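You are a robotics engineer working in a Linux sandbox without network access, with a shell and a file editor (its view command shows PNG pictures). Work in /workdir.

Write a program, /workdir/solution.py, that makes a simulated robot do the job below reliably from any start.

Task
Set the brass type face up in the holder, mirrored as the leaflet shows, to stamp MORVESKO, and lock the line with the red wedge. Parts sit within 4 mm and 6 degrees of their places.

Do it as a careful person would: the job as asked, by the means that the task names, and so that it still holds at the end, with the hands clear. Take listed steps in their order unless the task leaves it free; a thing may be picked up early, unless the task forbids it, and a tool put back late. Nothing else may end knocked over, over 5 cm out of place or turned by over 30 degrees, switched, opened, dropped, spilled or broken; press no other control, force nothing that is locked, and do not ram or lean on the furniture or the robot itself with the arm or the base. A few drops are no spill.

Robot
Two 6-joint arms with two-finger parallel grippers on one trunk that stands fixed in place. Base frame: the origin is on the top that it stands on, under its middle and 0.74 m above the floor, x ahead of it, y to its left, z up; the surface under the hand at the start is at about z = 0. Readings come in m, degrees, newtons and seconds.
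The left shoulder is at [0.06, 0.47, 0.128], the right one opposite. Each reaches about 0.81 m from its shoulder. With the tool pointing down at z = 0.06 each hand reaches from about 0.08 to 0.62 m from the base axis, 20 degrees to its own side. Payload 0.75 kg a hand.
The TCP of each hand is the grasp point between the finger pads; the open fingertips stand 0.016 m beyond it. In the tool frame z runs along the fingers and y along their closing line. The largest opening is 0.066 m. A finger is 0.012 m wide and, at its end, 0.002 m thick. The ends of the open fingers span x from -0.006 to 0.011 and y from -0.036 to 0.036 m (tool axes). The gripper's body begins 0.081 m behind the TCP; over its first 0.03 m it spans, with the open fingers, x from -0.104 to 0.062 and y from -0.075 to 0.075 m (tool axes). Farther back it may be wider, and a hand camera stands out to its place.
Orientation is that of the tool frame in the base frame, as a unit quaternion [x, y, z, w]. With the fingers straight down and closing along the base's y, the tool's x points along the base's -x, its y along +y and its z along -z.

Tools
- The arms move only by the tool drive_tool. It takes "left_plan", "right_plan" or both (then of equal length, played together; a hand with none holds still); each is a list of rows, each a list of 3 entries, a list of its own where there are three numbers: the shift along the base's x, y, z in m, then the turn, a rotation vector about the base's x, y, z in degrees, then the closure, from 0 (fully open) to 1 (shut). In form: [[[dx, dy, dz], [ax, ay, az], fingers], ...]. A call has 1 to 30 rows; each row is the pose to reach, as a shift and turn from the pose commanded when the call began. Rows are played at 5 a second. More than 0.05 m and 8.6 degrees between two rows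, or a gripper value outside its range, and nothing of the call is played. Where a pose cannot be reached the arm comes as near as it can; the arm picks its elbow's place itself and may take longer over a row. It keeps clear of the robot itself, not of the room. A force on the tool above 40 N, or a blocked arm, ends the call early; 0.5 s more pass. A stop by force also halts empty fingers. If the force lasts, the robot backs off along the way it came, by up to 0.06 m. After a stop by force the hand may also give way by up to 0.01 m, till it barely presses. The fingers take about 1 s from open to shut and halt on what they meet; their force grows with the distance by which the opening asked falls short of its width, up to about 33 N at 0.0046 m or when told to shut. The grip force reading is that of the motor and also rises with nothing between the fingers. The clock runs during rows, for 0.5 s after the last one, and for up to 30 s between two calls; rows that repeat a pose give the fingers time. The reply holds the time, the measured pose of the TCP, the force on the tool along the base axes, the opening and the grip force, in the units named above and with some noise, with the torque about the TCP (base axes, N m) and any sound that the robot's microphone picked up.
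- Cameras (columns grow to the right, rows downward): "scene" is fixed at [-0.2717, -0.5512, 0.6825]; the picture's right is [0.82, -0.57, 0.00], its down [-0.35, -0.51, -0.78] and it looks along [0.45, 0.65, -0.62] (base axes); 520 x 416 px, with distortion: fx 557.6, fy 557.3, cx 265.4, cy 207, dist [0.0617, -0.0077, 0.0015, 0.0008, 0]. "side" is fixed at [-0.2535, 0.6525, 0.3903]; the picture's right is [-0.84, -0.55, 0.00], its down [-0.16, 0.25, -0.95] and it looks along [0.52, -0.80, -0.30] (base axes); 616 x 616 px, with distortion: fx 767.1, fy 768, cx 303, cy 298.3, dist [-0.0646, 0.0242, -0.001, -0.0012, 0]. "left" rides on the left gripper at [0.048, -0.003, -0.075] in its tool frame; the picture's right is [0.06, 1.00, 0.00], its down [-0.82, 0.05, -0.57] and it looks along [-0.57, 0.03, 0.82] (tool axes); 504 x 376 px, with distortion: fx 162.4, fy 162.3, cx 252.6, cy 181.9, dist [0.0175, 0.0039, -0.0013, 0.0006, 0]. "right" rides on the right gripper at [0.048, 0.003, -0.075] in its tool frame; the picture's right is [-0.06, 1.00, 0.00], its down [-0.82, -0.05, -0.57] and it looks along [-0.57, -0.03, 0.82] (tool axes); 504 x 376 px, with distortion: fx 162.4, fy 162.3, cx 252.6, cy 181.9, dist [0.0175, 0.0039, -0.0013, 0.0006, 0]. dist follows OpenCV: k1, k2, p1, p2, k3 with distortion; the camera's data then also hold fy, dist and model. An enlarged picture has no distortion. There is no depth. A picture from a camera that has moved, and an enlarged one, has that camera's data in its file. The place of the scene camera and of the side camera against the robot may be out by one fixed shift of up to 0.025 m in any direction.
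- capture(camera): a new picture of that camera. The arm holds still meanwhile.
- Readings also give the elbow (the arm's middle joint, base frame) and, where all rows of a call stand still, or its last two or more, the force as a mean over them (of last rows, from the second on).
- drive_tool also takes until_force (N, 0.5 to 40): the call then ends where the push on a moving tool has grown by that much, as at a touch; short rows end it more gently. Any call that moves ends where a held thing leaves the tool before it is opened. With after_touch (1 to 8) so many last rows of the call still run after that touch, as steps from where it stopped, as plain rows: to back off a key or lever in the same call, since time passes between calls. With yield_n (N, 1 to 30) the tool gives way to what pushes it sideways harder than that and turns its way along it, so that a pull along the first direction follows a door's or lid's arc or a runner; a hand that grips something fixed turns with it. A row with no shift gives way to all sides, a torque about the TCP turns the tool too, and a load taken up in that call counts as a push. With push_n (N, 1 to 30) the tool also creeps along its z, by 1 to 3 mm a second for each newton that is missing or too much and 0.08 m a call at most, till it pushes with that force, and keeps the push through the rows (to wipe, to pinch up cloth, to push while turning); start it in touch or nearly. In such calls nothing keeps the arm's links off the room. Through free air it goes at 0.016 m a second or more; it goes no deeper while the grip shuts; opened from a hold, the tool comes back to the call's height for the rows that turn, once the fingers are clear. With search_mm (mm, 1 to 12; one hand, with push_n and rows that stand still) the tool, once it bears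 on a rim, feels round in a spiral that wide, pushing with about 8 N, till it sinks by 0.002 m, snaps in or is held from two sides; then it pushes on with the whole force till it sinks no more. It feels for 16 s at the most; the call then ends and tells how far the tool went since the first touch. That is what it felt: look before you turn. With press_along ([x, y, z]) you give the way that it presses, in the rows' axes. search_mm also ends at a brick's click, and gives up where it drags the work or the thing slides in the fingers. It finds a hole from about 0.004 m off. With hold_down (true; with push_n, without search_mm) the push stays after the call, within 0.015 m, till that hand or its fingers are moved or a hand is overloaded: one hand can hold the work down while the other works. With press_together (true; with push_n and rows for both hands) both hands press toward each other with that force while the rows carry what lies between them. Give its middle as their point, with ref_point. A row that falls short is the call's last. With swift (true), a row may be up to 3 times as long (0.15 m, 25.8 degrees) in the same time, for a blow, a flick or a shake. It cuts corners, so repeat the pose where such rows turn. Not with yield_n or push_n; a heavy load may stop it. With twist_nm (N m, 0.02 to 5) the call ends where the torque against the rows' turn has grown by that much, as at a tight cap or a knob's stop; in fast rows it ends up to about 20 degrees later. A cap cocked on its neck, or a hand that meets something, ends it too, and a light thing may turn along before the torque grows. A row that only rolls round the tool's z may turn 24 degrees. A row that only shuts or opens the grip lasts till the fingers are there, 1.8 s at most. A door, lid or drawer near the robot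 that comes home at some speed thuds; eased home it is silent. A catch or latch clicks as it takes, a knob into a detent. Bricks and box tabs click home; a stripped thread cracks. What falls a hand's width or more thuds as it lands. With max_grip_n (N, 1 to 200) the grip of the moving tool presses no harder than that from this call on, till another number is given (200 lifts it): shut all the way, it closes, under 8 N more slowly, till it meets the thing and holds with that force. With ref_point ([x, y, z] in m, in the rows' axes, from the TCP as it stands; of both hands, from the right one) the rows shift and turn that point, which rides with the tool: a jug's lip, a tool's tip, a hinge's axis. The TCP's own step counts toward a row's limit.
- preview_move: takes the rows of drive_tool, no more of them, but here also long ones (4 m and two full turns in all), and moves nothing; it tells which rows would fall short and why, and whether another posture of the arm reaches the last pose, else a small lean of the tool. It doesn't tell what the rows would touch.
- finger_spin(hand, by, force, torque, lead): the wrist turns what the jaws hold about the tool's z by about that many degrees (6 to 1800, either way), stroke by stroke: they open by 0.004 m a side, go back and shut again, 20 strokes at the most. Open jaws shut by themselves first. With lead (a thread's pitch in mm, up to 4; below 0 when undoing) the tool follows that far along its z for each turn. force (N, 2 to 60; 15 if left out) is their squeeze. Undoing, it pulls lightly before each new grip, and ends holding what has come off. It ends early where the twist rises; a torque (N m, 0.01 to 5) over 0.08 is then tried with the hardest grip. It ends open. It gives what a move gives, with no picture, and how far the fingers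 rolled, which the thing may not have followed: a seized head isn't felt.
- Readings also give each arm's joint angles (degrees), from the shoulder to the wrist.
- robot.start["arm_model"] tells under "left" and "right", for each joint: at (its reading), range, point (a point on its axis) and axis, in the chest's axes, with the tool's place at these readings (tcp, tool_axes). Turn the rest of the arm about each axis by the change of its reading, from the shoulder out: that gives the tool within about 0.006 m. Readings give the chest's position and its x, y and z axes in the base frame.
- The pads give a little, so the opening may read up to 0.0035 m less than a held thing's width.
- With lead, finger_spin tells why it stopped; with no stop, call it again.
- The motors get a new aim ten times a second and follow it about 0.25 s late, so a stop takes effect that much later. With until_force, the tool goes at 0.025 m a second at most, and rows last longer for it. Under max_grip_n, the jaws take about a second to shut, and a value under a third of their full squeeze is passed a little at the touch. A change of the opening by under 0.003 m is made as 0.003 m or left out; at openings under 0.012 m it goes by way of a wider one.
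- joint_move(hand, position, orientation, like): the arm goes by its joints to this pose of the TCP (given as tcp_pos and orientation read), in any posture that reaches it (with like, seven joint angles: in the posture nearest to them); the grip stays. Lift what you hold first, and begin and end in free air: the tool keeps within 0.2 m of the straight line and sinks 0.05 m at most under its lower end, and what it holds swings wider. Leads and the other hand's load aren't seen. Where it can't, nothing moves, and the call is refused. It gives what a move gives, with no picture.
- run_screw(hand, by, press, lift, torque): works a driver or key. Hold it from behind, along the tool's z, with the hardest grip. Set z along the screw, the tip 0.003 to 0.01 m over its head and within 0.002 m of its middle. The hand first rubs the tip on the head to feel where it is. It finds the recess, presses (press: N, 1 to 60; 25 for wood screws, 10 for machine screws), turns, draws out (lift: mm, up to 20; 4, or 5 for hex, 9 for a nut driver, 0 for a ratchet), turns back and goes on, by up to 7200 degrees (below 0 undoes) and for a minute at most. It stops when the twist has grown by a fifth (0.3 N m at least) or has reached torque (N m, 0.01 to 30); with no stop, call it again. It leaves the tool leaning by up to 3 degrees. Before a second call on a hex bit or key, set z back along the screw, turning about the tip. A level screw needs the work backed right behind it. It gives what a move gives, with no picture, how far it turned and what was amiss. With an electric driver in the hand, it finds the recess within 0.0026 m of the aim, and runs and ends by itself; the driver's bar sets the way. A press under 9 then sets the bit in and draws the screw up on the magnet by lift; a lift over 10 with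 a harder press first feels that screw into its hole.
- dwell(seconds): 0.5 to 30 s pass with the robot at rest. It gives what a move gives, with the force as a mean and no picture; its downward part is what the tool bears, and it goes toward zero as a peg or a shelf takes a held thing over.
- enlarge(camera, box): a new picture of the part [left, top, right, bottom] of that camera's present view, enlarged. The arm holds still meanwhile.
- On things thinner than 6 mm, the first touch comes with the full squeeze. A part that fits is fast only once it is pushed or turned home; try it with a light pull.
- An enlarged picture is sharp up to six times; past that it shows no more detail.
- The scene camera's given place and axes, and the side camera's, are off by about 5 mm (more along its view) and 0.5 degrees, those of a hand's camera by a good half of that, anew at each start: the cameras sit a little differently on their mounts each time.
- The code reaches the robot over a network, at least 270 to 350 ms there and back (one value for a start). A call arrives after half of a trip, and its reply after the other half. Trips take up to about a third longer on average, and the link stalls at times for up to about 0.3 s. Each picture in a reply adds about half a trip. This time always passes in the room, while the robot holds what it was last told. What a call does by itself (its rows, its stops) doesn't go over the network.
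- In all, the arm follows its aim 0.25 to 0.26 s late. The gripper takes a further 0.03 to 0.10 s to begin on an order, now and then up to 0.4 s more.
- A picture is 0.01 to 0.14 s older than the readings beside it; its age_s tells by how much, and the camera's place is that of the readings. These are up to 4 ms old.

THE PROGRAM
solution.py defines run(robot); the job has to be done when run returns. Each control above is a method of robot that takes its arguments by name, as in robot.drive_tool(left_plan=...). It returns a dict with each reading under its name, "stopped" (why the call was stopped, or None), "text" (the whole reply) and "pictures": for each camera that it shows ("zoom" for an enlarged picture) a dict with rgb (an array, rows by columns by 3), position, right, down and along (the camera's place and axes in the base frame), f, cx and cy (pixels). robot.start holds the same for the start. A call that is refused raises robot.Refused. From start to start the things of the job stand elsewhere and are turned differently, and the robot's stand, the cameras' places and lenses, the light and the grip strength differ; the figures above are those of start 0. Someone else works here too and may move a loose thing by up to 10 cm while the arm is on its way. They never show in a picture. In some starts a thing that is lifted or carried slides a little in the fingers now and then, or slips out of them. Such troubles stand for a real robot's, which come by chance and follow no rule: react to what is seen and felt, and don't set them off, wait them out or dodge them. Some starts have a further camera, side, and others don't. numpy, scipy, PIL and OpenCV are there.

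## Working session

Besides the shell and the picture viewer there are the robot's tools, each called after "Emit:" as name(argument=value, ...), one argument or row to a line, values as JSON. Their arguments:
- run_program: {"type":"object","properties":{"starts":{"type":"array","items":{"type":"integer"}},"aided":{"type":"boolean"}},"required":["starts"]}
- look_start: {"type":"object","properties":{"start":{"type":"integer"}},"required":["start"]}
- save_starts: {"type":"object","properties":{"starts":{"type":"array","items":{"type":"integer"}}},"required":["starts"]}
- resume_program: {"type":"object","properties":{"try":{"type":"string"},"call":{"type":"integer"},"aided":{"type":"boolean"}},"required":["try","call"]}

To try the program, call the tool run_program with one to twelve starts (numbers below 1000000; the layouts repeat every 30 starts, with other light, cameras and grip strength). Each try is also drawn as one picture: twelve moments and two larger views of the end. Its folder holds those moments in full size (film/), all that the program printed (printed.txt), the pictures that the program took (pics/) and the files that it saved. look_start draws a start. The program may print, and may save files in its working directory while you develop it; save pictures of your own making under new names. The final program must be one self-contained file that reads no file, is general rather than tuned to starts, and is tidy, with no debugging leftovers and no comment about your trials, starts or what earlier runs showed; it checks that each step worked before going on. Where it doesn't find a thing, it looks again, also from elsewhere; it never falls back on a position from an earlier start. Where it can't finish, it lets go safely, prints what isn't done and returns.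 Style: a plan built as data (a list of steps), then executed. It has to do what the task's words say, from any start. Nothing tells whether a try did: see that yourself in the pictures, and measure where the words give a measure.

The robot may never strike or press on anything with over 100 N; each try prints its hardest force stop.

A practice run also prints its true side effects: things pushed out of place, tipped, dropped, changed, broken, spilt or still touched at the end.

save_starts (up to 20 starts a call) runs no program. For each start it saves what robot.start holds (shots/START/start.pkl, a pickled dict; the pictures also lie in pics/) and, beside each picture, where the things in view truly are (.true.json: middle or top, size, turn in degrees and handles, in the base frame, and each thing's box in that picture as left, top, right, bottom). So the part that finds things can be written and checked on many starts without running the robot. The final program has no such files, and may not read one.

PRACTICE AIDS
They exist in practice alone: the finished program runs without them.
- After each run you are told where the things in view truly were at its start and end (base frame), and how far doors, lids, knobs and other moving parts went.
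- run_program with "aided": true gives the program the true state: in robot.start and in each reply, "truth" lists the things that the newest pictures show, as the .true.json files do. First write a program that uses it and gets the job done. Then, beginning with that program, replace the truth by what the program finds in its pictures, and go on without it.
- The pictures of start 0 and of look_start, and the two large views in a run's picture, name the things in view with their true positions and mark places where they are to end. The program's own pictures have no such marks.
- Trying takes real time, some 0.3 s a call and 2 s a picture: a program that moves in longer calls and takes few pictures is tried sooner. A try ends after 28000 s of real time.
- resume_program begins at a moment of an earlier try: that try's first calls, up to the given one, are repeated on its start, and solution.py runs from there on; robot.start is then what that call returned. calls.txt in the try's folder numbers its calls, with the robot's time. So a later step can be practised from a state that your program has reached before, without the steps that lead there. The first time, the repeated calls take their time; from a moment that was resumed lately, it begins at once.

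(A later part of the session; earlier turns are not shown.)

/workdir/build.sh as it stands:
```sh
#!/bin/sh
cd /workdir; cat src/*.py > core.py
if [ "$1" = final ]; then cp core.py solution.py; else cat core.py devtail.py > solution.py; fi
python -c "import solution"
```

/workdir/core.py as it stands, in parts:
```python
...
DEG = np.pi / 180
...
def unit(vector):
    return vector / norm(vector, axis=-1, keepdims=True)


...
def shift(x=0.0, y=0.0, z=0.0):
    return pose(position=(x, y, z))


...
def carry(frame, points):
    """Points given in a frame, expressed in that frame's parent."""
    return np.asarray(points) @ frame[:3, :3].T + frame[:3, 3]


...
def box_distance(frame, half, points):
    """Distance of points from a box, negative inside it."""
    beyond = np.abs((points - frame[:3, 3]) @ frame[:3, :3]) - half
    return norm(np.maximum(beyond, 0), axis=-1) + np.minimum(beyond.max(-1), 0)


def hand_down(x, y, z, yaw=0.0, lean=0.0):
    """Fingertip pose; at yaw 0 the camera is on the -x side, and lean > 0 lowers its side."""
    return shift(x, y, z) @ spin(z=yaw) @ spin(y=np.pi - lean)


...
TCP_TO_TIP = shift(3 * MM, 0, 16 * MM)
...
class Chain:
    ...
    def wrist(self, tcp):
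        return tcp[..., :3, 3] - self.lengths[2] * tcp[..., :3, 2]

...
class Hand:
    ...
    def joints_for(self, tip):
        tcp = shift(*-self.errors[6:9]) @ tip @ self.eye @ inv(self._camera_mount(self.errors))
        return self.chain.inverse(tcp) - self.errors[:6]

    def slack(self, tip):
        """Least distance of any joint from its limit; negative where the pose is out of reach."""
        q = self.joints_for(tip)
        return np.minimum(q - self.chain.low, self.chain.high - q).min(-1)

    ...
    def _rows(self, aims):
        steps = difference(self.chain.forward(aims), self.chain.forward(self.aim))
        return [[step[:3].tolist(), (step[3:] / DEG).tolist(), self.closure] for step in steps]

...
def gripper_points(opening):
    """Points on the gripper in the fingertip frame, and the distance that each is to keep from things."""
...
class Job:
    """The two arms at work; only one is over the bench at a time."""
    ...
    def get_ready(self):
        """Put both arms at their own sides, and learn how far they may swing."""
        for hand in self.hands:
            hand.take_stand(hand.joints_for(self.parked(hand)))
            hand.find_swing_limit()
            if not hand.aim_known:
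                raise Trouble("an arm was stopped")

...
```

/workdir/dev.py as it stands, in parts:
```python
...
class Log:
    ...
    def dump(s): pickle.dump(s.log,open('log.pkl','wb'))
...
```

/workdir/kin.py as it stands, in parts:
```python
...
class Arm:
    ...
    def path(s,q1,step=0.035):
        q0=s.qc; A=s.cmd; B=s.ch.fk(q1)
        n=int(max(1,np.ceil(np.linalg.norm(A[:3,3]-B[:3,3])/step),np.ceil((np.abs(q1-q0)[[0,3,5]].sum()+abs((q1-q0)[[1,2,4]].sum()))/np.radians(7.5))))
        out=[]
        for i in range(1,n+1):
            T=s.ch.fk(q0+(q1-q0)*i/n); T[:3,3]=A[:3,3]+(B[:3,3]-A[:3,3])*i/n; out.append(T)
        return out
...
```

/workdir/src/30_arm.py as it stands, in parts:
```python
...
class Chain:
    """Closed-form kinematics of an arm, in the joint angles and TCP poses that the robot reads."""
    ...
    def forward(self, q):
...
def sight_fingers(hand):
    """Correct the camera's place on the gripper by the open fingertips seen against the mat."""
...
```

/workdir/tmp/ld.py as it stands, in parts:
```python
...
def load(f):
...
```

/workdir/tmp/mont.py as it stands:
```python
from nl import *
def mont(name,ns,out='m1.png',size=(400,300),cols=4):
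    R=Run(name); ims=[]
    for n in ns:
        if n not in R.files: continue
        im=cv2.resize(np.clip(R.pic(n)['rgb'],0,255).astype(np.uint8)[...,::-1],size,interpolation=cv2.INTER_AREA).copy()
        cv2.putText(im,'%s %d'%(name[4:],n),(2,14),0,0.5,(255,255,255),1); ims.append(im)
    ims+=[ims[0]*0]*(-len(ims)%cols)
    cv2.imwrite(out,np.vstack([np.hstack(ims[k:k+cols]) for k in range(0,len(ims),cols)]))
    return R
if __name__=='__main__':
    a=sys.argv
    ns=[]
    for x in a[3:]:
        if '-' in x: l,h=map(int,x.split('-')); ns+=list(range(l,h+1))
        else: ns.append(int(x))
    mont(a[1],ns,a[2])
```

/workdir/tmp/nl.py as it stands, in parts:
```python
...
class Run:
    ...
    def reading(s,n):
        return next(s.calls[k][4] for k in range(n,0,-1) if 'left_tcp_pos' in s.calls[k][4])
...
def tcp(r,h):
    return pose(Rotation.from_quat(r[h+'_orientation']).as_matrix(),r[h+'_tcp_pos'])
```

```bash
cd /workdir; sed -n '/Done: set the E/,$p' runs/017_start49/trace.txt | cut -c1-260 | head -70; grep -n " S\[\| S?" runs/017_start49/trace.txt | head -5; for s in 44 45 46 50 54 55; do echo $s; grep "TROUBLE\|!!" runs/017_start$s/trace.txt | cut -c1-200; done
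```

```text
 302   474  Done: set the E
 327   516    pick unread[ 219.2 -387.6    9.5] y172 z[-1.2 -9.9 -0.1] right g[0.  0.3 0. ]
 331   529        !! drive_tool None ["right hand out of reach, approached as far as the arm can: row 3 (row 3: the arm would meet the robot's body; short by 0.008 m and 0.0 degrees)"]
 331   529        TROUBLE a pose was out of reach
 331   529  recover 
 352   565    pick unread[ 219.2 -387.6    9.5] y172 z[-1.2 -9.9 -0.1] right g[0.  0.3 0. ]
 357   579        !! drive_tool None ["right hand out of reach, approached as far as the arm can: row 3 (row 3: the arm would meet the robot's body; short by 0.01 m and 0.0 degrees)"]
 357   579        TROUBLE a pose was out of reach
 357   579  recover 
 377   614    pick unread[ 219.2 -387.6    9.5] y172 z[-1.2 -9.9 -0.1] right g[0.  0.3 0. ]
 382   629        !! drive_tool None ["right hand out of reach, approached as far as the arm can: row 3 (row 3: the arm would meet the robot's body; short by 0.009 m and 0.0 degrees)"]
 382   629        TROUBLE a pose was out of reach
 382   629  recover 
 402   664    pick unread[ 219.2 -387.6    9.5] y172 z[-1.2 -9.9 -0.1] right g[0.  0.3 0. ]
 407   678        !! drive_tool None ["right hand out of reach, approached as far as the arm can: row 3 (row 3: the arm would meet the robot's body; short by 0.009 m and 0.0 degrees)"]
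 407   678        TROUBLE a pose was out of reach
 407   678  recover 
 427   713    pick unread[ 219.2 -387.6    9.5] y172 z[-1.2 -9.9 -0.1] right g[0.  0.3 0. ]
 432   727        !! drive_tool None ["right hand out of reach, approached as far as the arm can: row 3 (row 3: the arm would meet the robot's body; short by 0.008 m and 0.0 degrees)"]
 432   727        TROUBLE a pose was out of reach
 432   727  recover 
 452   762    pick unread[ 219.2 -387.6    9.5] y172 z[-1.2 -9.9 -0.1] right g[0.  0.3 0. ]
 456   776        !! drive_tool None ["right hand out of reach, approached as far as the arm can: row 3 (row 3: the arm would meet the robot's body; short by 0.008 m and 0.0 degrees)"]
 456   776        TROUBLE a pose was out of reach
 456   776  recover 
 476   812    pick unread[ 219.2 -387.6    9.5] y172 z[-1.2 -9.9 -0.1] right g[0.  0.3 0. ]
 481   826        !! drive_tool None ["right hand out of reach, approached as far as the arm can: row 3 (row 3: the arm would meet the robot's body; short by 0.008 m and 0.0 degrees)"]
 481   826        TROUBLE a pose was out of reach
 481   826  recover 
 502   862    pick unread[ 219.2 -387.6    9.5] y172 z[-1.2 -9.9 -0.1] right g[0.  0.3 0. ]
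 506   875        !! drive_tool None ["right hand out of reach, approached as far as the arm can: row 3 (row 3: the arm would meet the robot's body; short by 0.009 m and 0.0 degrees)"]
 506   875        TROUBLE a pose was out of reach
 506   875  recover 
 527   910    pick unread[ 219.2 -387.6    9.5] y172 z[-1.2 -9.9 -0.1] right g[0.  0.3 0. ]
 532   925        !! drive_tool None ["right hand out of reach, approached as far as the arm can: row 3 (row 3: the arm would meet the robot's body; short by 0.008 m and 0.0 degrees)"]
 532   925        TROUBLE a pose was out of reach
 532   925  recover 
 552   960    pick unread[ 219.2 -387.6    9.5] y172 z[-1.2 -9.9 -0.1] right g[0.  0.3 0. ]
 556   973        !! drive_tool None ["right hand out of reach, approached as far as the arm can: row 3 (row 3: the arm would meet the robot's body; short by 0.009 m and 0.0 degrees)"]
 556   973        TROUBLE a pose was out of reach
 556   973  recover 
 576  1008    pick unread[ 219.2 -387.6    9.5] y172 z[-1.2 -9.9 -0.1] right g[0.  0.3 0. ]
 581  1022        !! drive_tool None ["right hand out of reach, approached as far as the arm can: row 3 (row 3: the arm would meet the robot's body; short by 0.01 m and 0.0 degrees)"]
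 581  1022        TROUBLE a pose was out of reach
 581  1022  recover 
 601  1057    pick unread[ 219.2 -387.6    9.5] y172 z[-1.2 -9.9 -0.1] right g[0.  0.3 0. ]
 606  1071        !! drive_tool None ["right hand out of reach, approached as far as the arm can: row 3 (row 3: the arm would meet the robot's body; short by 0.009 m and 0.0 degrees)"]
 606  1071        TROUBLE a pose was out of reach
 606  1071  recover 
 626  1106    pick unread[ 219.2 -387.6    9.5] y172 z[-1.2 -9.9 -0.1] right g[0.  0.3 0. ]
 631  1120        !! drive_tool None ["right hand out of reach, approached as far as the arm can: row 2 (row 2: the arm would meet the robot's body; short by 0.009 m and 0.0 degrees)"]
 631  1120        TROUBLE a pose was out of reach
 631  1120  recover 
 651  1154    pick unread[ 219.2 -387.6    9.5] y172 z[-1.2 -9.9 -0.1] right g[0.  0.3 0. ]
 656  1169        !! drive_tool None ["right hand out of reach, approached as far as the arm can: row 3 (row 3: the arm would meet the robot's body; short by 0.009 m and 0.0 degrees)"]
 656  1169        TROUBLE a pose was out of reach
 656  1169  recover 
 678  1205    pick unread[ 219.2 -387.6    9.5] y172 z[-1.2 -9.9 -0.1] right g[0.  0.3 0. ]
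 683  1220        !! drive_tool None ["right hand out of reach, approached as far as the arm can: row 3 (row 3: the arm would meet the robot's body; short by 0.01 m and 0.0 degrees)"]
 683  1220        TROUBLE a pose was out of reach
 683  1220  recover 
 703  1254    pick unread[ 219.2 -387.6    9.5] y172 z[-1.2 -9.9 -0.1] right g[0.  0.3 0. ]
 708  1269        !! drive_tool None ["right hand out of reach, approached as far as the arm can: row 3 (row 3: the arm would meet the robot's body; short by 0.01 m and 0.0 degrees)"]
 708  1269        TROUBLE a pose was out of reach
 708  1269  recover 
44
  98   150    TROUBLE the fingertips can't be seen
 340   516        !! drive_tool stopped in row 2 (right hand): the held thing left the tool; the commanded pose is now the measured one []
 340   516        TROUBLE stopped in row 2 (right hand): the held thing left the tool; the commanded pose is now the measured one
45
 266   417        TROUBLE the E is not where it was
46
 256   389        !! drive_tool stopped in row 1 (left hand): the held thing left the tool; the commanded pose is now the measured one []
 256   389        TROUBLE stopped in row 1 (left hand): the held thing left the tool; the commanded pose is now the measured one
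50
 197   296        !! drive_tool stopped in row 13 (right hand): the held thing left the tool; the commanded pose is now the measured one []
 197   296        TROUBLE stopped in row 13 (right hand): the held thing left the tool; the commanded pose is now the measured one
54
 146   237        !! drive_tool stopped in row 2 (left hand): the held thing left the tool; the commanded pose is now the measured one []
 146   237        TROUBLE stopped in row 2 (left hand): the held thing left the tool; the commanded pose is now the measured one
 257   416      !! drive_tool None ["left hand out of reach, approached as far as the arm can: row 1 (row 1: the arm would meet the robot's body; short by 0.012 m and 1.0 degrees)"]
 257   416      TROUBLE a pose was out of reach
 302   498      !! drive_tool None ["left hand out of reach, approached as far as the arm can: row 2 (row 2: the arm would meet the robot's body; short by 0.012 m and 0.0 degrees)"]
 302   498      TROUBLE a pose was out of reach
 685  1164        !! drive_tool stopped in row 3 (left hand): the held thing left the tool; the commanded pose is now the measured one []
 685  1164        TROUBLE stopped in row 3 (left hand): the held thing left the tool; the commanded pose is now the measured one
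55
 321   505        TROUBLE the S is not where it was
```

```bash
cd /workdir/tmp; grep -l "robot's body" ../runs/*/trace.txt; cat > t24.py <<'E'
from nl import *
import re
start=pickle.load(open(sorted(glob.glob('/workdir/shots/*/start.pkl'))[0],'rb'))
for name in [os.path.basename(os.path.dirname(f)) for f in sorted(glob.glob('/workdir/runs/*/trace.txt')) if "robot's body" in open(f).read()]:
    R=Run(name); k=0
    for n,c in R.calls.items():
        if c[2]=='drive_tool' and "robot's body" in c[4]['text']:
            h='left' if 'left_plan' in c[3] else 'right'
            r=c[4]; T=tcp(r,h); k+=1
            if k>3: break
            print(name,n,h,'tcp',T[:3,3],'x',T[:3,0],'z',T[:3,2],'joints',r[h+'_joint angles'],'elbow',r[h+'_elbow'])
            print('   ',[l for l in r['text'].split('\n') if 'body' in l], 'last row',np.array(c[3][h+'_plan'][-1][:2]))
            print('    prev',tcp(R.reading(n-1),h)[:3,3],R.reading(n-1)[h+'_joint angles'])
E
python t24.py; sed -n '/ 2[45][0-9] /p' ../runs/017_start54/trace.txt | cut -c1-200 | head; sed -n '/^ 29[0-9] \|^ 30[0-9] /p' ../runs/017_start54/trace.txt | cut -c1-200 | head;  sed -n '/^  [6-9][0-9] \|^ 1[01][0-9] /p' ../runs/017_start44/trace.txt | cut -c1-200 | head -20
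```

```text
../runs/017_start49/trace.txt
../runs/017_start54/trace.txt
017_start49 331 right tcp [ 0.23 -0.4   0.07] x [0.18 0.79 0.59] z [ 0.09  0.58 -0.81] joints [-16.4, -25.9, 0.0, 155.3, 40.8, 63.4, 62.4] elbow [-0.0142, -0.4481, 0.4241]
    ["right hand out of reach, approached as far as the arm can: row 3 (row 3: the arm would meet the robot's body; short by 0.008 m and 0.0 degrees)"] last row [[ 0.   -0.   -0.04]
 [-0.19 -0.04 -0.52]]
    prev [ 0.22 -0.4   0.1 ] [-16.5, -32.1, 0.0, 151.7, 37.5, 71.7, 67.8]
017_start49 357 right tcp [ 0.22 -0.4   0.07] x [0.19 0.79 0.59] z [ 0.07  0.59 -0.81] joints [-16.7, -26.3, 0.0, 155.2, 40.3, 64.5, 63.3] elbow [-0.0162, -0.4471, 0.4229]
    ["right hand out of reach, approached as far as the arm can: row 3 (row 3: the arm would meet the robot's body; short by 0.01 m and 0.0 degrees)"] last row [[ 0.    0.   -0.04]
 [ 0.05 -0.5   0.34]]
    prev [ 0.22 -0.4   0.1 ] [-16.7, -31.1, 0.0, 151.7, 37.3, 71.4, 68.2]
017_start49 382 right tcp [ 0.22 -0.4   0.07] x [0.19 0.78 0.59] z [ 0.07  0.59 -0.81] joints [-16.3, -26.0, 0.0, 155.3, 40.7, 64.0, 63.3] elbow [-0.0148, -0.448, 0.4239]
    ["right hand out of reach, approached as far as the arm can: row 3 (row 3: the arm would meet the robot's body; short by 0.009 m and 0.0 degrees)"] last row [[ 0.   -0.   -0.04]
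 [-0.36 -0.43 -0.05]]
    prev [ 0.22 -0.4   0.1 ] [-16.5, -31.6, 0.0, 151.9, 37.7, 71.7, 68.4]
017_start54 257 left tcp [0.14 0.29 0.05] x [ 0.37  0.51 -0.77] z [-0.52 -0.58 -0.63] joints [19.1, -4.4, 0.0, 153.2, 50.9, 67.4, -145.2] elbow [0.095, 0.4581, 0.432]
    ["left hand out of reach, approached as far as the arm can: row 1 (row 1: the arm would meet the robot's body; short by 0.012 m and 1.0 degrees)"] last row [[-0.    0.   -0.02]
 [ 0.04  0.15  0.38]]
    prev [0.14 0.29 0.05] [19.1, -4.4, 0.0, 153.3, 50.9, 67.4, -145.2]
017_start54 302 left tcp [0.14 0.29 0.04] x [-0.45 -0.6   0.66] z [-0.46 -0.48 -0.75] joints [25.2, -8.1, 0.0, 153.3, 46.5, 60.3, 43.9] elbow [0.075, 0.4631, 0.433]
    ["left hand out of reach, approached as far as the arm can: row 2 (row 2: the arm would meet the robot's body; short by 0.012 m and 0.0 degrees)"] last row [[-0.   -0.   -0.02]
 [ 0.03 -0.12 -0.24]]
    prev [0.14 0.29 0.04] [25.2, -9.6, 0.0, 152.7, 45.5, 62.0, 45.3]
 157   254        replace M?[173.6 250.8  22. ] y0 None
 246   398    pick unread[129.4 286.   13.5] y-40 z[ -0.2  -0.1 -10. ] left g[ 0.   0.  -0.8]
 253   409      relocate -> [ 0.9  0.2 -0. ]
 257   416      !! drive_tool None ["left hand out of reach, approached as far as the arm can: row 1 (row 1: the arm would meet the robot's body; short by 0.012 m and 1.0 degrees)"]
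 257   416      TROUBLE a pose was out of reach
 257   416  recover 
 290   475    pick unread[129.1 285.9  13.1] y-41 z[ -0.2   0.1 -10. ] left g[ 0.   0.  -0.2]
 297   489      relocate -> [ 0.4  0.8 -0. ]
 302   498      !! drive_tool None ["left hand out of reach, approached as far as the arm can: row 2 (row 2: the arm would meet the robot's body; short by 0.012 m and 0.0 degrees)"]
 302   498      TROUBLE a pose was out of reach
 302   498  recover 
  62    97    sight_fingers left False [ 44.2  -2.7 -91.2]
  67   102    sight_fingers left False [ 44.2  -2.7 -91.2]
  73   110    sight_fingers left False [ 44.2  -2.7 -91.2]
  78   116    sight_fingers left False [ 44.2  -2.7 -91.2]
  83   123    sight_fingers left False [ 44.2  -2.7 -91.2]
  88   130    sight_fingers left False [ 44.2  -2.7 -91.2]
  93   140    sight_fingers left False [ 44.2  -2.7 -91.2]
  98   150    sight_fingers left False [ 44.2  -2.7 -91.2]
  98   150    TROUBLE the fingertips can't be seen
  98   150  recover 
 103   156    sight_fingers left False [ 44.2  -2.7 -91.2]
 108   162    sight_fingers left False [ 44.2  -2.7 -91.2]
 114   169    sight_fingers left False [ 44.2  -2.7 -91.2]
 119   176    sight_fingers left False [ 44.2  -2.7 -91.2]
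```

View /workdir/runs/017_start49/film.png

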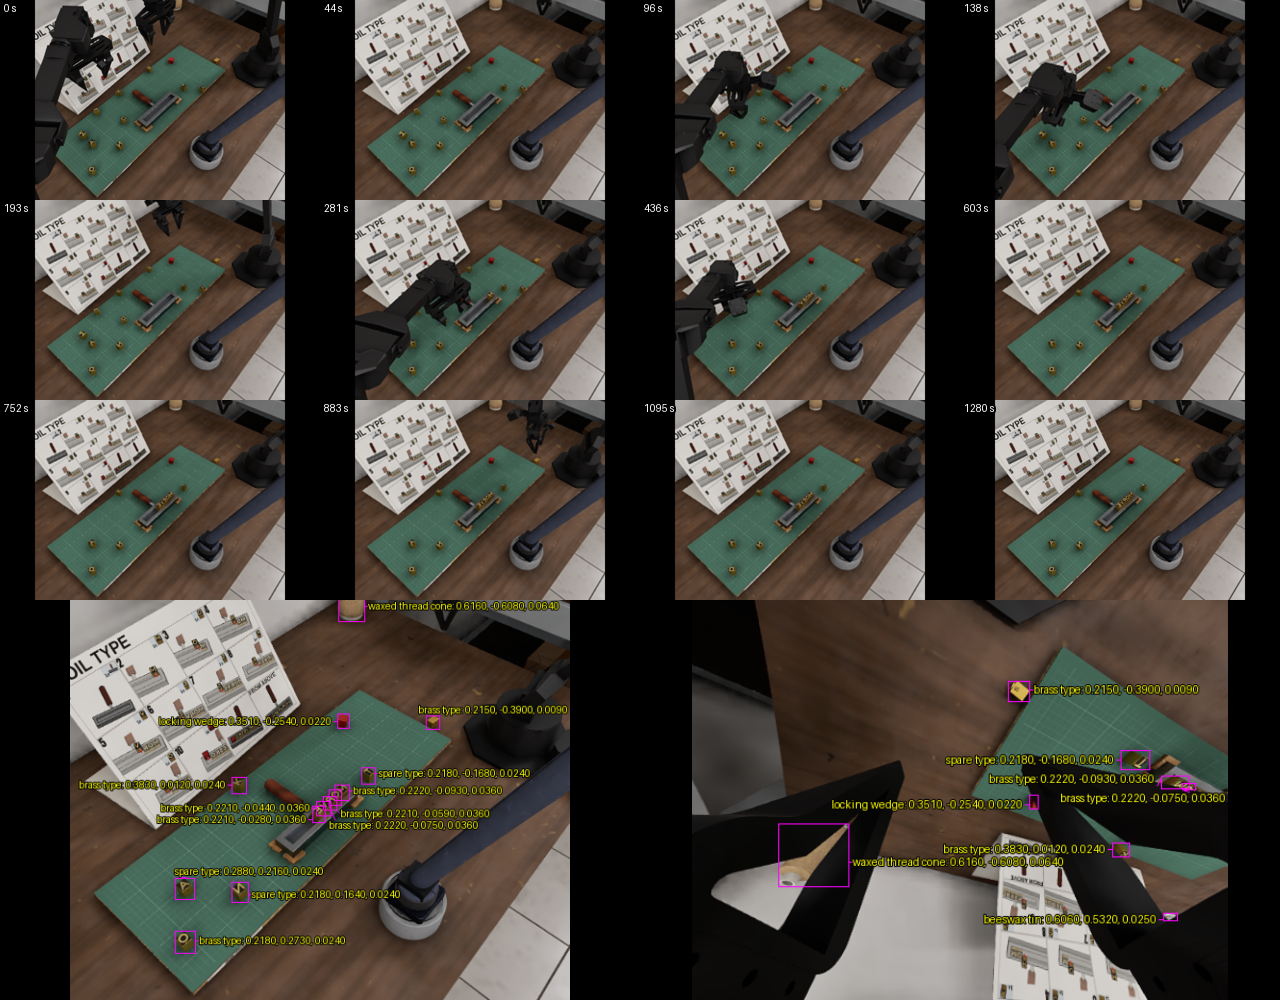

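```bash
cd /workdir; cat > tmp/probe_tail.py <<'E'

def run(robot):
    import pickle,re
    job=Job(robot); job.get_ready(); rng=np.random.default_rng(0); out=[]
    print(job.hands[0].chain.low/DEG,job.hands[0].chain.high/DEG,job.hands[0].chain.lengths)
    for hand in job.hands:
        k=0
        while k<220:
            yaw=rng.uniform(-np.pi,np.pi); lean=rng.uniform(-45,52)*DEG; b=rng.uniform(-20,85)*DEG; z=rng.choice([rng.uniform(0.003,0.05),rng.uniform(0.05,0.17)])
            R=hand_down(0,0,z,yaw,lean)
            off=hand.chain.wrist(R@inv(TCP_TO_TIP))
            tips=np.array([shift(*(hand.chain.shoulder[:2]+r*np.array([np.cos(b),-hand.side*np.sin(b)])-off[:2]))@R for r in np.linspace(0.28,0.08,26)])
            q=hand.joints_for(tips); ok=hand.slack(tips)>0
            if not ok[0]: continue
            n=np.argmin(np.append(ok,False))
            if n<8: continue
            q=q[:n]; aims=np.vstack([np.linspace(hand.aim,q[0],4)[1:-1],q])
            try: rep=robot.preview_move(**{hand.name+'_plan':hand._rows(aims)})
            except robot.Refused as e: continue
            out.append((hand.name,aims,tips[:n],rep['text'])); k+=1
    pickle.dump(out,open('probe.pkl','wb'))
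    for o in out[:6]: print(o[3])
E
cat core.py tmp/probe_tail.py > solution.py
```

```text
(no output)
```

Emit:
run_program(
  starts=[0],
  aided=true,
)

```text
start 0: the program ran to its end; ended at 175 s after 458 calls; force stops 0; side effects: none; picture: runs/018_start0/film.png
truly, at the start (base frame, m): brass type middle [0.13, 0.158, 0.024], turned -168.0 degrees; brass type middle [0.118, 0.222, 0.024], turned -148.0 degrees; brass type middle [0.251, -0.158, 0.024], turned 71.0 degrees; brass type middle [0.197, -0.167, 0.024], turned -105.0 degrees; brass type middle [0.284, -0.102, 0.024], turned 30.0 degrees; brass type middle [0.283, -0.25, 0.024], turned 174.0 degrees; brass type middle [0.312, 0.183, 0.024], turned -36.0 degrees; brass type middle [0.318, -0.107, 0.024], turned -153.0 degrees; locking wedge middle [0.231, -0.296, 0.022], turned -128.0 degrees; spare type middle [0.168, -0.118, 0.024], turned -90.0 degrees; foil type holder middle [0.224, 0.022, 0.024], turned -90.0 degrees; foil type board middle [0.226, 0.022, 0.01], turned -90.0 degrees; foil type leaflet middle [0.494, 0.076, 0.133], turned -89.0 degrees; spare type middle [0.168, 0.214, 0.024], turned -90.0 degrees; spare type middle [0.238, 0.266, 0.024], turned -90.0 degrees
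truly, at the end (base frame, m): brass type middle [0.13, 0.158, 0.024], turned -168.0 degrees; brass type middle [0.118, 0.222, 0.024], turned -148.0 degrees; brass type middle [0.251, -0.158, 0.024], turned 71.0 degrees; brass type middle [0.197, -0.167, 0.024], turned -105.0 degrees; brass type middle [0.284, -0.102, 0.024], turned 30.0 degrees; brass type middle [0.283, -0.25, 0.024], turned 174.0 degrees; brass type middle [0.312, 0.183, 0.024], turned -36.0 degrees; brass type middle [0.318, -0.107, 0.024], turned -153.0 degrees; locking wedge middle [0.231, -0.296, 0.022], turned -128.0 degrees; spare type middle [0.238, 0.266, 0.024], turned -90.0 degrees; spare type middle [0.168, 0.214, 0.024], turned -90.0 degrees; waxed thread cone middle [0.566, -0.558, 0.064], turned 40.0 degrees; beeswax tin middle [0.556, 0.582, 0.025], turned -75.0 degrees; spare type middle [0.168, -0.118, 0.024], turned -90.0 degrees; foil type leaflet middle [0.494, 0.076, 0.133], turned -89.0 degrees
[-172.         -101.           41.22552704 -172.         -102.
 -172.        ] [ 76.28125  67.      175.      172.      123.      172.     ] [0.30586486 0.29998302 0.19972604]
left hand would fall short: row 26, 27, 28 (row 26: the arm would meet the robot's body; short by 0.005 m and 0.0 degrees; no clear posture reaches the last pose from here)
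every row is in reach
left hand would fall short: row 3, 4, 5, 6, 7, 8, 9, 10, 11, 12, 13, 14, 15, 16, 17, 18, 19, 20, 21, 22, 23, 24, 25, 26, 27, 28 (row 3: joint 6 at its end (1 is at the shoulder); short by 0.006 m and 18.0 degrees; no clear posture reaches the last pose from here)
left hand would fall short: row 15, 16, 17, 18, 19, 20, 21, 22, 23, 24, 25, 26, 27, 28 (row 15: the arm would meet the robot's body; short by 0.01 m and 0.0 degrees; no clear posture reaches the last pose from here)
every row is in reach
left hand would fall short: row 16, 17, 18, 19, 20, 21, 22, 23, 24, 25, 26, 27, 28 (row 16: the arm would meet the robot's body; short by 0.004 m and 0.0 degrees; no clear posture reaches the last pose from here)
```

```bash
cd /workdir; ./build.sh; cd tmp; cat > t25.py <<'E'
from nl import *
import re
import matplotlib; matplotlib.use('Agg')
E
python t25.py 2>&1 | tail -1; cat > t25.py <<'E'
from nl import *
import re
out=pickle.load(open('/workdir/runs/018_start0/probe.pkl','rb'))
start=pickle.load(open('/workdir/shots/0/start.pkl','rb'))
rows=[]; free=[]
for name,aims,tips,text in out:
    ch=Chain(start,name)
    m=re.search(r'\(row (\d+): ([^;]*); short by ([\d.]+)',text)
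    if m is None: free+=[(name,q) for q in aims[2:]]; continue
    k=int(m.group(1))-1
    if 'body' not in m.group(2) or k<3: continue
    free+=[(name,q) for q in aims[2:k]]
    rows.append((name,aims[k],float(m.group(3))))
print(len(rows),len(free))
pickle.dump((rows,free),open('selfc.pkl','wb'))
def feats(name,q):
    ch=Chain(start,name); T=ch.forward(q); w=ch.wrist(T)-ch.shoulder; t=T[:3,3]-ch.shoulder
    rad=unit(w*(1,1,0))
    return np.hypot(*w[:2])*1000,w[2]*1000,np.hypot(*t[:2])*1000,t[2]*1000,T[:3,2]@rad,T[:3,0]@rad,q[2]/DEG,q[4]/DEG,q[5]/DEG
F=np.array([feats(n,q) for n,q,_ in rows])
print('wr wz tr tz z.rad x.rad elbow q5 q6')
for f in F[np.argsort(F[:,1])][::5]: print(np.round(f,2))
E
python t25.py
```

```text
ModuleNotFoundError: No module named 'matplotlib'
306 7761
wr wz tr tz z.rad x.rad elbow q5 q6
[ 240.     26.76  152.96 -111.12   -0.57    0.55  144.26   70.64  162.06]
[ 176.     37.99  204.88 -106.09   -0.12    0.12  156.67   54.19 -145.61]
[ 192.     41.05  203.16 -111.5    -0.16   -0.19  153.42   54.    -35.95]
[ 80.    53.36 216.83 -85.96   0.63  -0.61 172.99  20.13 118.66]
[256.    55.67 133.29 -90.1   -0.65   0.69 140.    78.66 169.03]
[160.    59.34 193.67 -73.94  -0.16   0.14 158.52  62.83 141.19]
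[248.    62.79 138.29 -95.44  -0.58  -0.75 141.29  74.4   11.86]
[256.    67.01 149.34 -81.42  -0.6   -0.66 139.44  78.77  16.95]
[ 88.    68.3  210.11 -81.62   0.54  -0.61 170.06  24.27 -93.72]
[ 80.    71.92 212.21 -69.37   0.59  -0.59 170.8   25.08 -92.72]
[ 80.    76.18 210.61 -53.97   0.47  -0.4  170.24  39.22 104.86]
[ 216.     79.1   162.4   -76.3    -0.42    0.52  146.61   71.8  -148.89]
[ 176.     82.06  265.73  -96.3     0.45    0.89  153.85   15.46 -169.42]
[200.    82.86 169.7  -81.7   -0.3    0.44 149.37  65.7  141.52]
[ 192.     86.65  171.85 -102.54   -0.15   -0.44  150.55   53.88   48.52]
[ 184.     88.15  140.6  -106.16   -0.22    0.93  151.88   56.59 -165.64]
[ 104.     89.45  172.98  -52.06   -0.02    0.02  165.08   64.66 -120.21]
[ 184.     91.01  136.39 -101.42   -0.25   -0.89  151.63   59.11  -18.64]
[ 168.     92.29  168.66 -107.4     0.     -0.23  154.35   45.38   77.76]
[168.    93.42 176.46 -98.68  -0.     0.   154.25  48.05 105.05]
[200.    94.63 143.52 -91.36  -0.31  -0.79 148.4   64.21 -24.71]
[224.    95.25 154.4  -73.5   -0.42  -0.67 143.86  73.02 -27.26]
[168.    96.36 184.18 -90.66   0.01  -0.03 153.96  49.51 106.61]
[ 176.     97.68  174.35 -101.71   -0.01   -0.18  152.43   47.52  -76.89]
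[200.    98.85 131.55 -86.49  -0.35  -0.88 148.03  67.52 -14.41]
[128.    99.63 179.02 -79.52   0.15   0.31 160.19  47.17  87.56]
[192.   102.28 149.34 -89.28  -0.23  -0.78 149.16  61.63  28.87]
[160.   103.67 153.78 -95.91  -0.03  -0.85 154.56  51.41  30.87]
[208.   104.96 157.75 -81.82  -0.28   0.74 146.01  65.43 150.22]
[ 192.    105.69  152.73  -82.35   -0.24    0.66  148.82   63.52 -143.18]
[ 184.    108.8   167.5   -65.59   -0.21    0.37  149.92   66.1  -130.93]
[160.   110.82 169.19 -86.28   0.03  -0.19 153.77  50.61  86.36]
[184.   111.85 158.88 -84.86  -0.13  -0.76 149.6   58.58 -35.33]
[ 128.    113.11  168.99  -79.98    0.19    0.71  158.49   45.86 -128.2 ]
[144.   113.43 168.58 -83.1    0.11  -0.62 156.02  48.11  57.81]
[216.   115.09 142.87 -59.57  -0.41  -0.74 143.58  76.36  24.66]
[ 200.    116.92  152.5   -65.39   -0.29    0.65  146.28   70.13 -144.58]
[  96.    119.19  179.6   -55.49    0.36    0.64  161.98   44.96 -120.71]
[104.   120.16 200.36 -53.26   0.47   0.82 160.83  34.94 150.27]
[168.   121.71 164.11 -64.44  -0.1    0.25 151.19  62.4  117.87]
[ 88.   123.68 149.01 -51.29   0.15  -0.27 162.23  61.37  86.21]
[160.   125.4  166.44 -73.48   0.03  -0.3  152.03  54.69  75.91]
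[ 80.   127.98 171.18 -36.99   0.32   0.47 162.4   54.51 107.98]
[168.   130.15 166.29 -57.82  -0.08  -0.21 150.17  63.18 -65.98]
[128.   130.57 157.43 -63.46   0.12   0.49 156.11  55.17 112.88]
[168.   132.65 151.17 -35.76  -0.25   0.4  149.86  76.08 129.85]
[  88.    134.84  173.3   -45.17    0.42    0.88  160.42   45.5  -162.05]
[160.   137.09 153.53 -60.17  -0.05   0.3  150.54  62.5  112.2 ]
[152.   143.94 149.92 -55.73  -0.01  -0.46 150.81  62.76 -61.68]
[152.   146.28 151.42 -44.75  -0.06   0.19 150.49  67.34 109.29]
[128.   148.88 140.79 -41.9   -0.    -0.   153.43  67.76 -82.51]
[144.   153.43 150.48 -41.32  -0.    -0.   150.6   66.33  84.03]
[152.   155.83 122.22 -41.65  -0.15  -0.99 149.12  73.9   -3.14]
[ 80.   162.33 126.2  -26.25   0.16  -0.47 156.48  70.47  65.04]
[144.   165.7  143.72 -22.7   -0.08   0.22 148.75  74.43 109.77]
[136.   171.53 114.6  -26.21  -0.11   0.8  148.88  77.9  144.98]
[ 96.   180.    94.21 -19.5   -0.01   0.24 151.89  80.7  104.26]
[ 120.    185.39   88.72   -7.61   -0.19    0.72  148.49   88.26 -139.33]
[ 96.   191.82  85.33  -7.29  -0.06   0.72 149.77  85.94 136.95]
[ 80.   197.68  88.3   -1.19   0.03  -0.35 150.02  85.21  69.46]
[  80.    209.52   45.76   14.39   -0.19    0.88  147.79  100.47 -153.44]
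[  96.    237.13   49.66   52.02   -0.32    0.8   141.29  110.52 -146.92]
```

```bash
cd /workdir/tmp; cat > t26.py <<'E'
from nl import *
from scipy.optimize import minimize
rows,free=pickle.load(open('selfc.pkl','rb'))
start=pickle.load(open('/workdir/shots/0/start.pkl','rb'))
ch={n:Chain(start,n) for n in('left','right')}
def rel(n,q):
    T=ch[n].forward(q); T[:3,3]-=ch[n].shoulder; return T
B=np.array([rel(n,q) for n,q,_ in rows]); Fr=np.array([rel(n,q) for n,q in free])
short=np.array([r[2] for r in rows])
def dist(T,p):
    s=np.linspace(p[0],p[1],12); P=T[:,None,:3,3]-s[None,:,None]*T[:,None,:3,2]
    dz=P[...,2]-np.clip(P[...,2],p[2],p[3])
    return np.sqrt(P[...,0]**2+P[...,1]**2+dz**2).min(1)
def cost(p): 
    d=dist(B,p); return np.std(d)*1000
for p0 in ([0.0,0.1,-0.13,0.0],[0.05,0.15,-0.1,-0.05],[0.03,0.12,-0.13,0.05]):
    r=minimize(cost,p0,method='Nelder-Mead',options=dict(maxfev=1500)); d=dist(B,r.x); f=dist(Fr,r.x)
    print(r.x*1000,r.fun,np.percentile(d,[0,5,50,95,100])*1000,np.percentile(f,[0,.1,1,5])*1000)
for p in ([0.0,0.1,-0.13,0.0],[0.02,0.1,-0.13,0.0],[0.02,0.08,-0.13,0.0]):
    d=dist(B,p); f=dist(Fr,p); print(p,np.percentile(d,[0,5,50,95,100])*1000,np.percentile(f,[0,.1,1,5])*1000)
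E
python t26.py
```

```text
[   62.19   219.39 -1604.92   -92.58] 12.9061656149393 [137.66 157.76 176.39 193.41 236.82] [145.04 152.36 166.91 182.09]
[ 63.58 110.   -89.24 -91.08] 12.846423954972222 [137.55 157.52 176.3  193.38 236.26] [144.94 157.85 168.76 182.43]
[  62.36  333.24 -135.52  -92.81] 12.906434413649599 [137.81 157.97 176.73 193.77 236.88] [145.19 152.53 167.21 182.35]
[0.0, 0.1, -0.13, 0.0] [ 47.97  80.47 146.84 175.74 223.32] [ 55.08  68.08  89.04 119.72]
[0.02, 0.1, -0.13, 0.0] [ 59.27  86.29 148.59 175.74 223.32] [ 65.63  78.26  96.98 123.8 ]
[0.02, 0.08, -0.13, 0.0] [ 59.27  86.29 152.27 179.71 231.22] [ 65.63  78.26  96.98 124.15]
```

```bash
cd /workdir/tmp; cat >> t26.py <<'E'
print('----')
side=np.array([1 if r[0]=='left' else -1 for r in rows]); sf=np.array([1 if r[0]=='left' else -1 for r in free])
d=dist(B,[0.063,0.11,-0.09,-0.09])
b=np.array([r[1][0] for r in rows])/DEG
for lo in range(-30,90,10):
    m=(b>=lo)&(b<lo+10)
    if m.any(): print(lo,m.sum(),np.percentile(d[m],[0,50,100])*1000)
def dist2(T,p):
    s=np.linspace(p[0],p[1],8); P=T[:,None,:3,3]-s[None,:,None]*T[:,None,:3,2]+p[6]*T[:,None,:3,0]
    return box_distance(shift(p[2],0,-0.2),np.array([p[3],p[4],0.2+p[5]]),P).min(1)
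for p0 in ([0.05,0.12,0,0.08,0.08,-0.1,0],[0.06,0.15,0,0.05,0.05,-0.05,0]):
    r=minimize(lambda p:np.std(dist2(B,p))*1000,p0,method='Powell',options=dict(maxfev=4000)); d=dist2(B,r.x); f=dist2(Fr,r.x)
    print(r.x*1000,r.fun,np.percentile(d,[0,5,50,95,100])*1000,np.percentile(f,[0,.1,1,5])*1000)
E
python t26.py | sed -n '/----/,$p'
```

```text
----
-20 28 [158.37 178.71 235.86]
-10 25 [151.87 173.84 191.85]
0 28 [154.46 177.83 192.27]
10 37 [158.36 176.92 221.36]
20 37 [146.67 176.04 211.65]
30 35 [149.75 173.69 231.55]
40 28 [141.93 174.4  192.69]
50 29 [160.39 175.49 202.14]
60 40 [136.93 174.46 202.01]
70 19 [156.38 175.3  206.  ]
[  64.21  114.59  -86.23   70.84  -19.01 -108.37   -7.1 ] 11.992255697657715 [173.1  184.54 204.19 219.23 253.94] [180.39 187.26 197.48 210.58]
[  63.96  115.59  -64.     49.22  -18.41 -107.83   -7.13] 11.992082118159509 [172.08 183.47 203.15 218.27 253.01] [179.38 186.14 196.5  209.51]
```

```bash
cd /workdir/tmp; sed -n '1,/^short=/p' t26.py > t27.py; cat >> t27.py <<'E'
from scipy.optimize import differential_evolution
pts,_=gripper_points(0.066); pts=carry(TCP_TO_TIP,pts)
def W(T): return pts@np.swapaxes(T[:,:3,:3],1,2)+T[:,None,:3,3]
w=W(B); r=np.hypot(w[...,0],w[...,1]); z=w[...,2]
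for zt in (-0.12,-0.1,-0.08,-0.05,0,0.05):
    d=np.hypot(r,np.maximum(z-zt,0)).min(1); print(zt,np.std(d)*1000,np.percentile(d,[0,5,50,95,100])*1000)
# union of spheres on the tool vs a capsule
F2=Fr[::3]
def gap(T,p):
    S=p[1:].reshape(-1,4); P=T[:,None,:3,3]+np.einsum('nij,kj->nki',T[:,:3,:3],S[:,:3]*(1,1,-1))
    return (np.sqrt(P[...,0]**2+P[...,1]**2+np.maximum(P[...,2]-p[0],0)**2)-S[:,3]).min(1)
rng=np.random.default_rng(0)
for K in (1,2,3,4):
    best=None
    for t in range(12):
        p0=np.r_[-0.09,np.c_[rng.uniform(-.05,.05,K),np.zeros(K),rng.uniform(0,.2,K),np.full(K,.17)].ravel()]
        f=least_squares(lambda p:np.r_[gap(B,p)+short-0.002,np.minimum(gap(F2,p)+0.004,0)]*1000,p0,loss='soft_l1',f_scale=3,max_nfev=60,x_scale=0.02)
        if best is None or f.cost<best.cost: best=f
    p=best.x; print(K,best.cost,p*1000,np.percentile(gap(B,p),[0,5,50,95,100])*1000,np.percentile(gap(Fr,p),[0,.1,1])*1000)
E
timeout 500 python t27.py
```

```text
-0.12 11.243720853036004 [ 93.44 102.88 120.19 137.79 168.47]
-0.1 11.535312010681595 [ 78.03  88.26 109.94 123.86 149.81]
-0.08 13.115771151581432 [ 64.83  73.74 102.81 115.62 131.55]
-0.05 16.47101851849568 [ 46.72  56.79  88.88 109.   115.16]
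0 22.643047836983026 [ 22.11  33.17  74.06 105.34 114.41]
0.05 27.813217109039062 [  3.99  17.94  69.08 102.56 113.76]
1 7009.7268380603555 [-103.82   -3.93   -0.77   64.    187.79] [-41.   -22.44  -3.56  16.28  54.73] [-33.85 -22.01  -9.72]
2 5820.660393286292 [-106.08  -68.47   -1.16  128.88  160.24   -1.03   -0.15   57.54  185.11] [-42.59 -21.74  -3.96  10.13  37.98] [-35.38 -22.23  -8.71]
3 4161.143093896246 [-93.4    0.75 -32.15  33.79 148.27 -15.04   1.71 121.14 187.37   0.72  31.67  33.83 148.04] [-23.51 -15.63  -4.66  10.24  35.08] [-19.76 -14.75  -5.86]
4 3846.863166161012 [-93.   -70.06   2.47 137.71 153.27   0.49 -33.11  32.13 146.65  -3.66  -8.39  95.9  176.51   0.16  28.37  42.68 154.6 ] [-24.17 -15.94  -4.82  10.34  34.43] [-19.94 -13.65  -5.05]
```

```bash
cd /workdir/tmp; grep "sight_fingers" ../runs/017_start44/trace.txt | tail -8; grep -c "sight_fingers.*False" ../runs/*/trace.txt | grep -v ":0"; python mont.py 017_start44 m1.png 57 62 67 73 78 83 88 93 98 103 108 114 119 124 125 129 130 134 135
```

```text
 108   162    sight_fingers left False [ 44.2  -2.7 -91.2]
 114   169    sight_fingers left False [ 44.2  -2.7 -91.2]
 119   176    sight_fingers left False [ 44.2  -2.7 -91.2]
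 124   183    sight_fingers left False [ 44.2  -2.7 -91.2]
 129   189    sight_fingers left False [ 44.2  -2.7 -91.2]
 134   200    sight_fingers left False [ 44.2  -2.7 -91.2]
 139   208    sight_fingers left True [ 45.9  -3.6 -95. ]
 146   224    sight_fingers right True [ 43.6   2.9 -92.8]
../runs/014_start15/trace.txt:4
../runs/016_start18/trace.txt:4
../runs/017_start44/trace.txt:15
```

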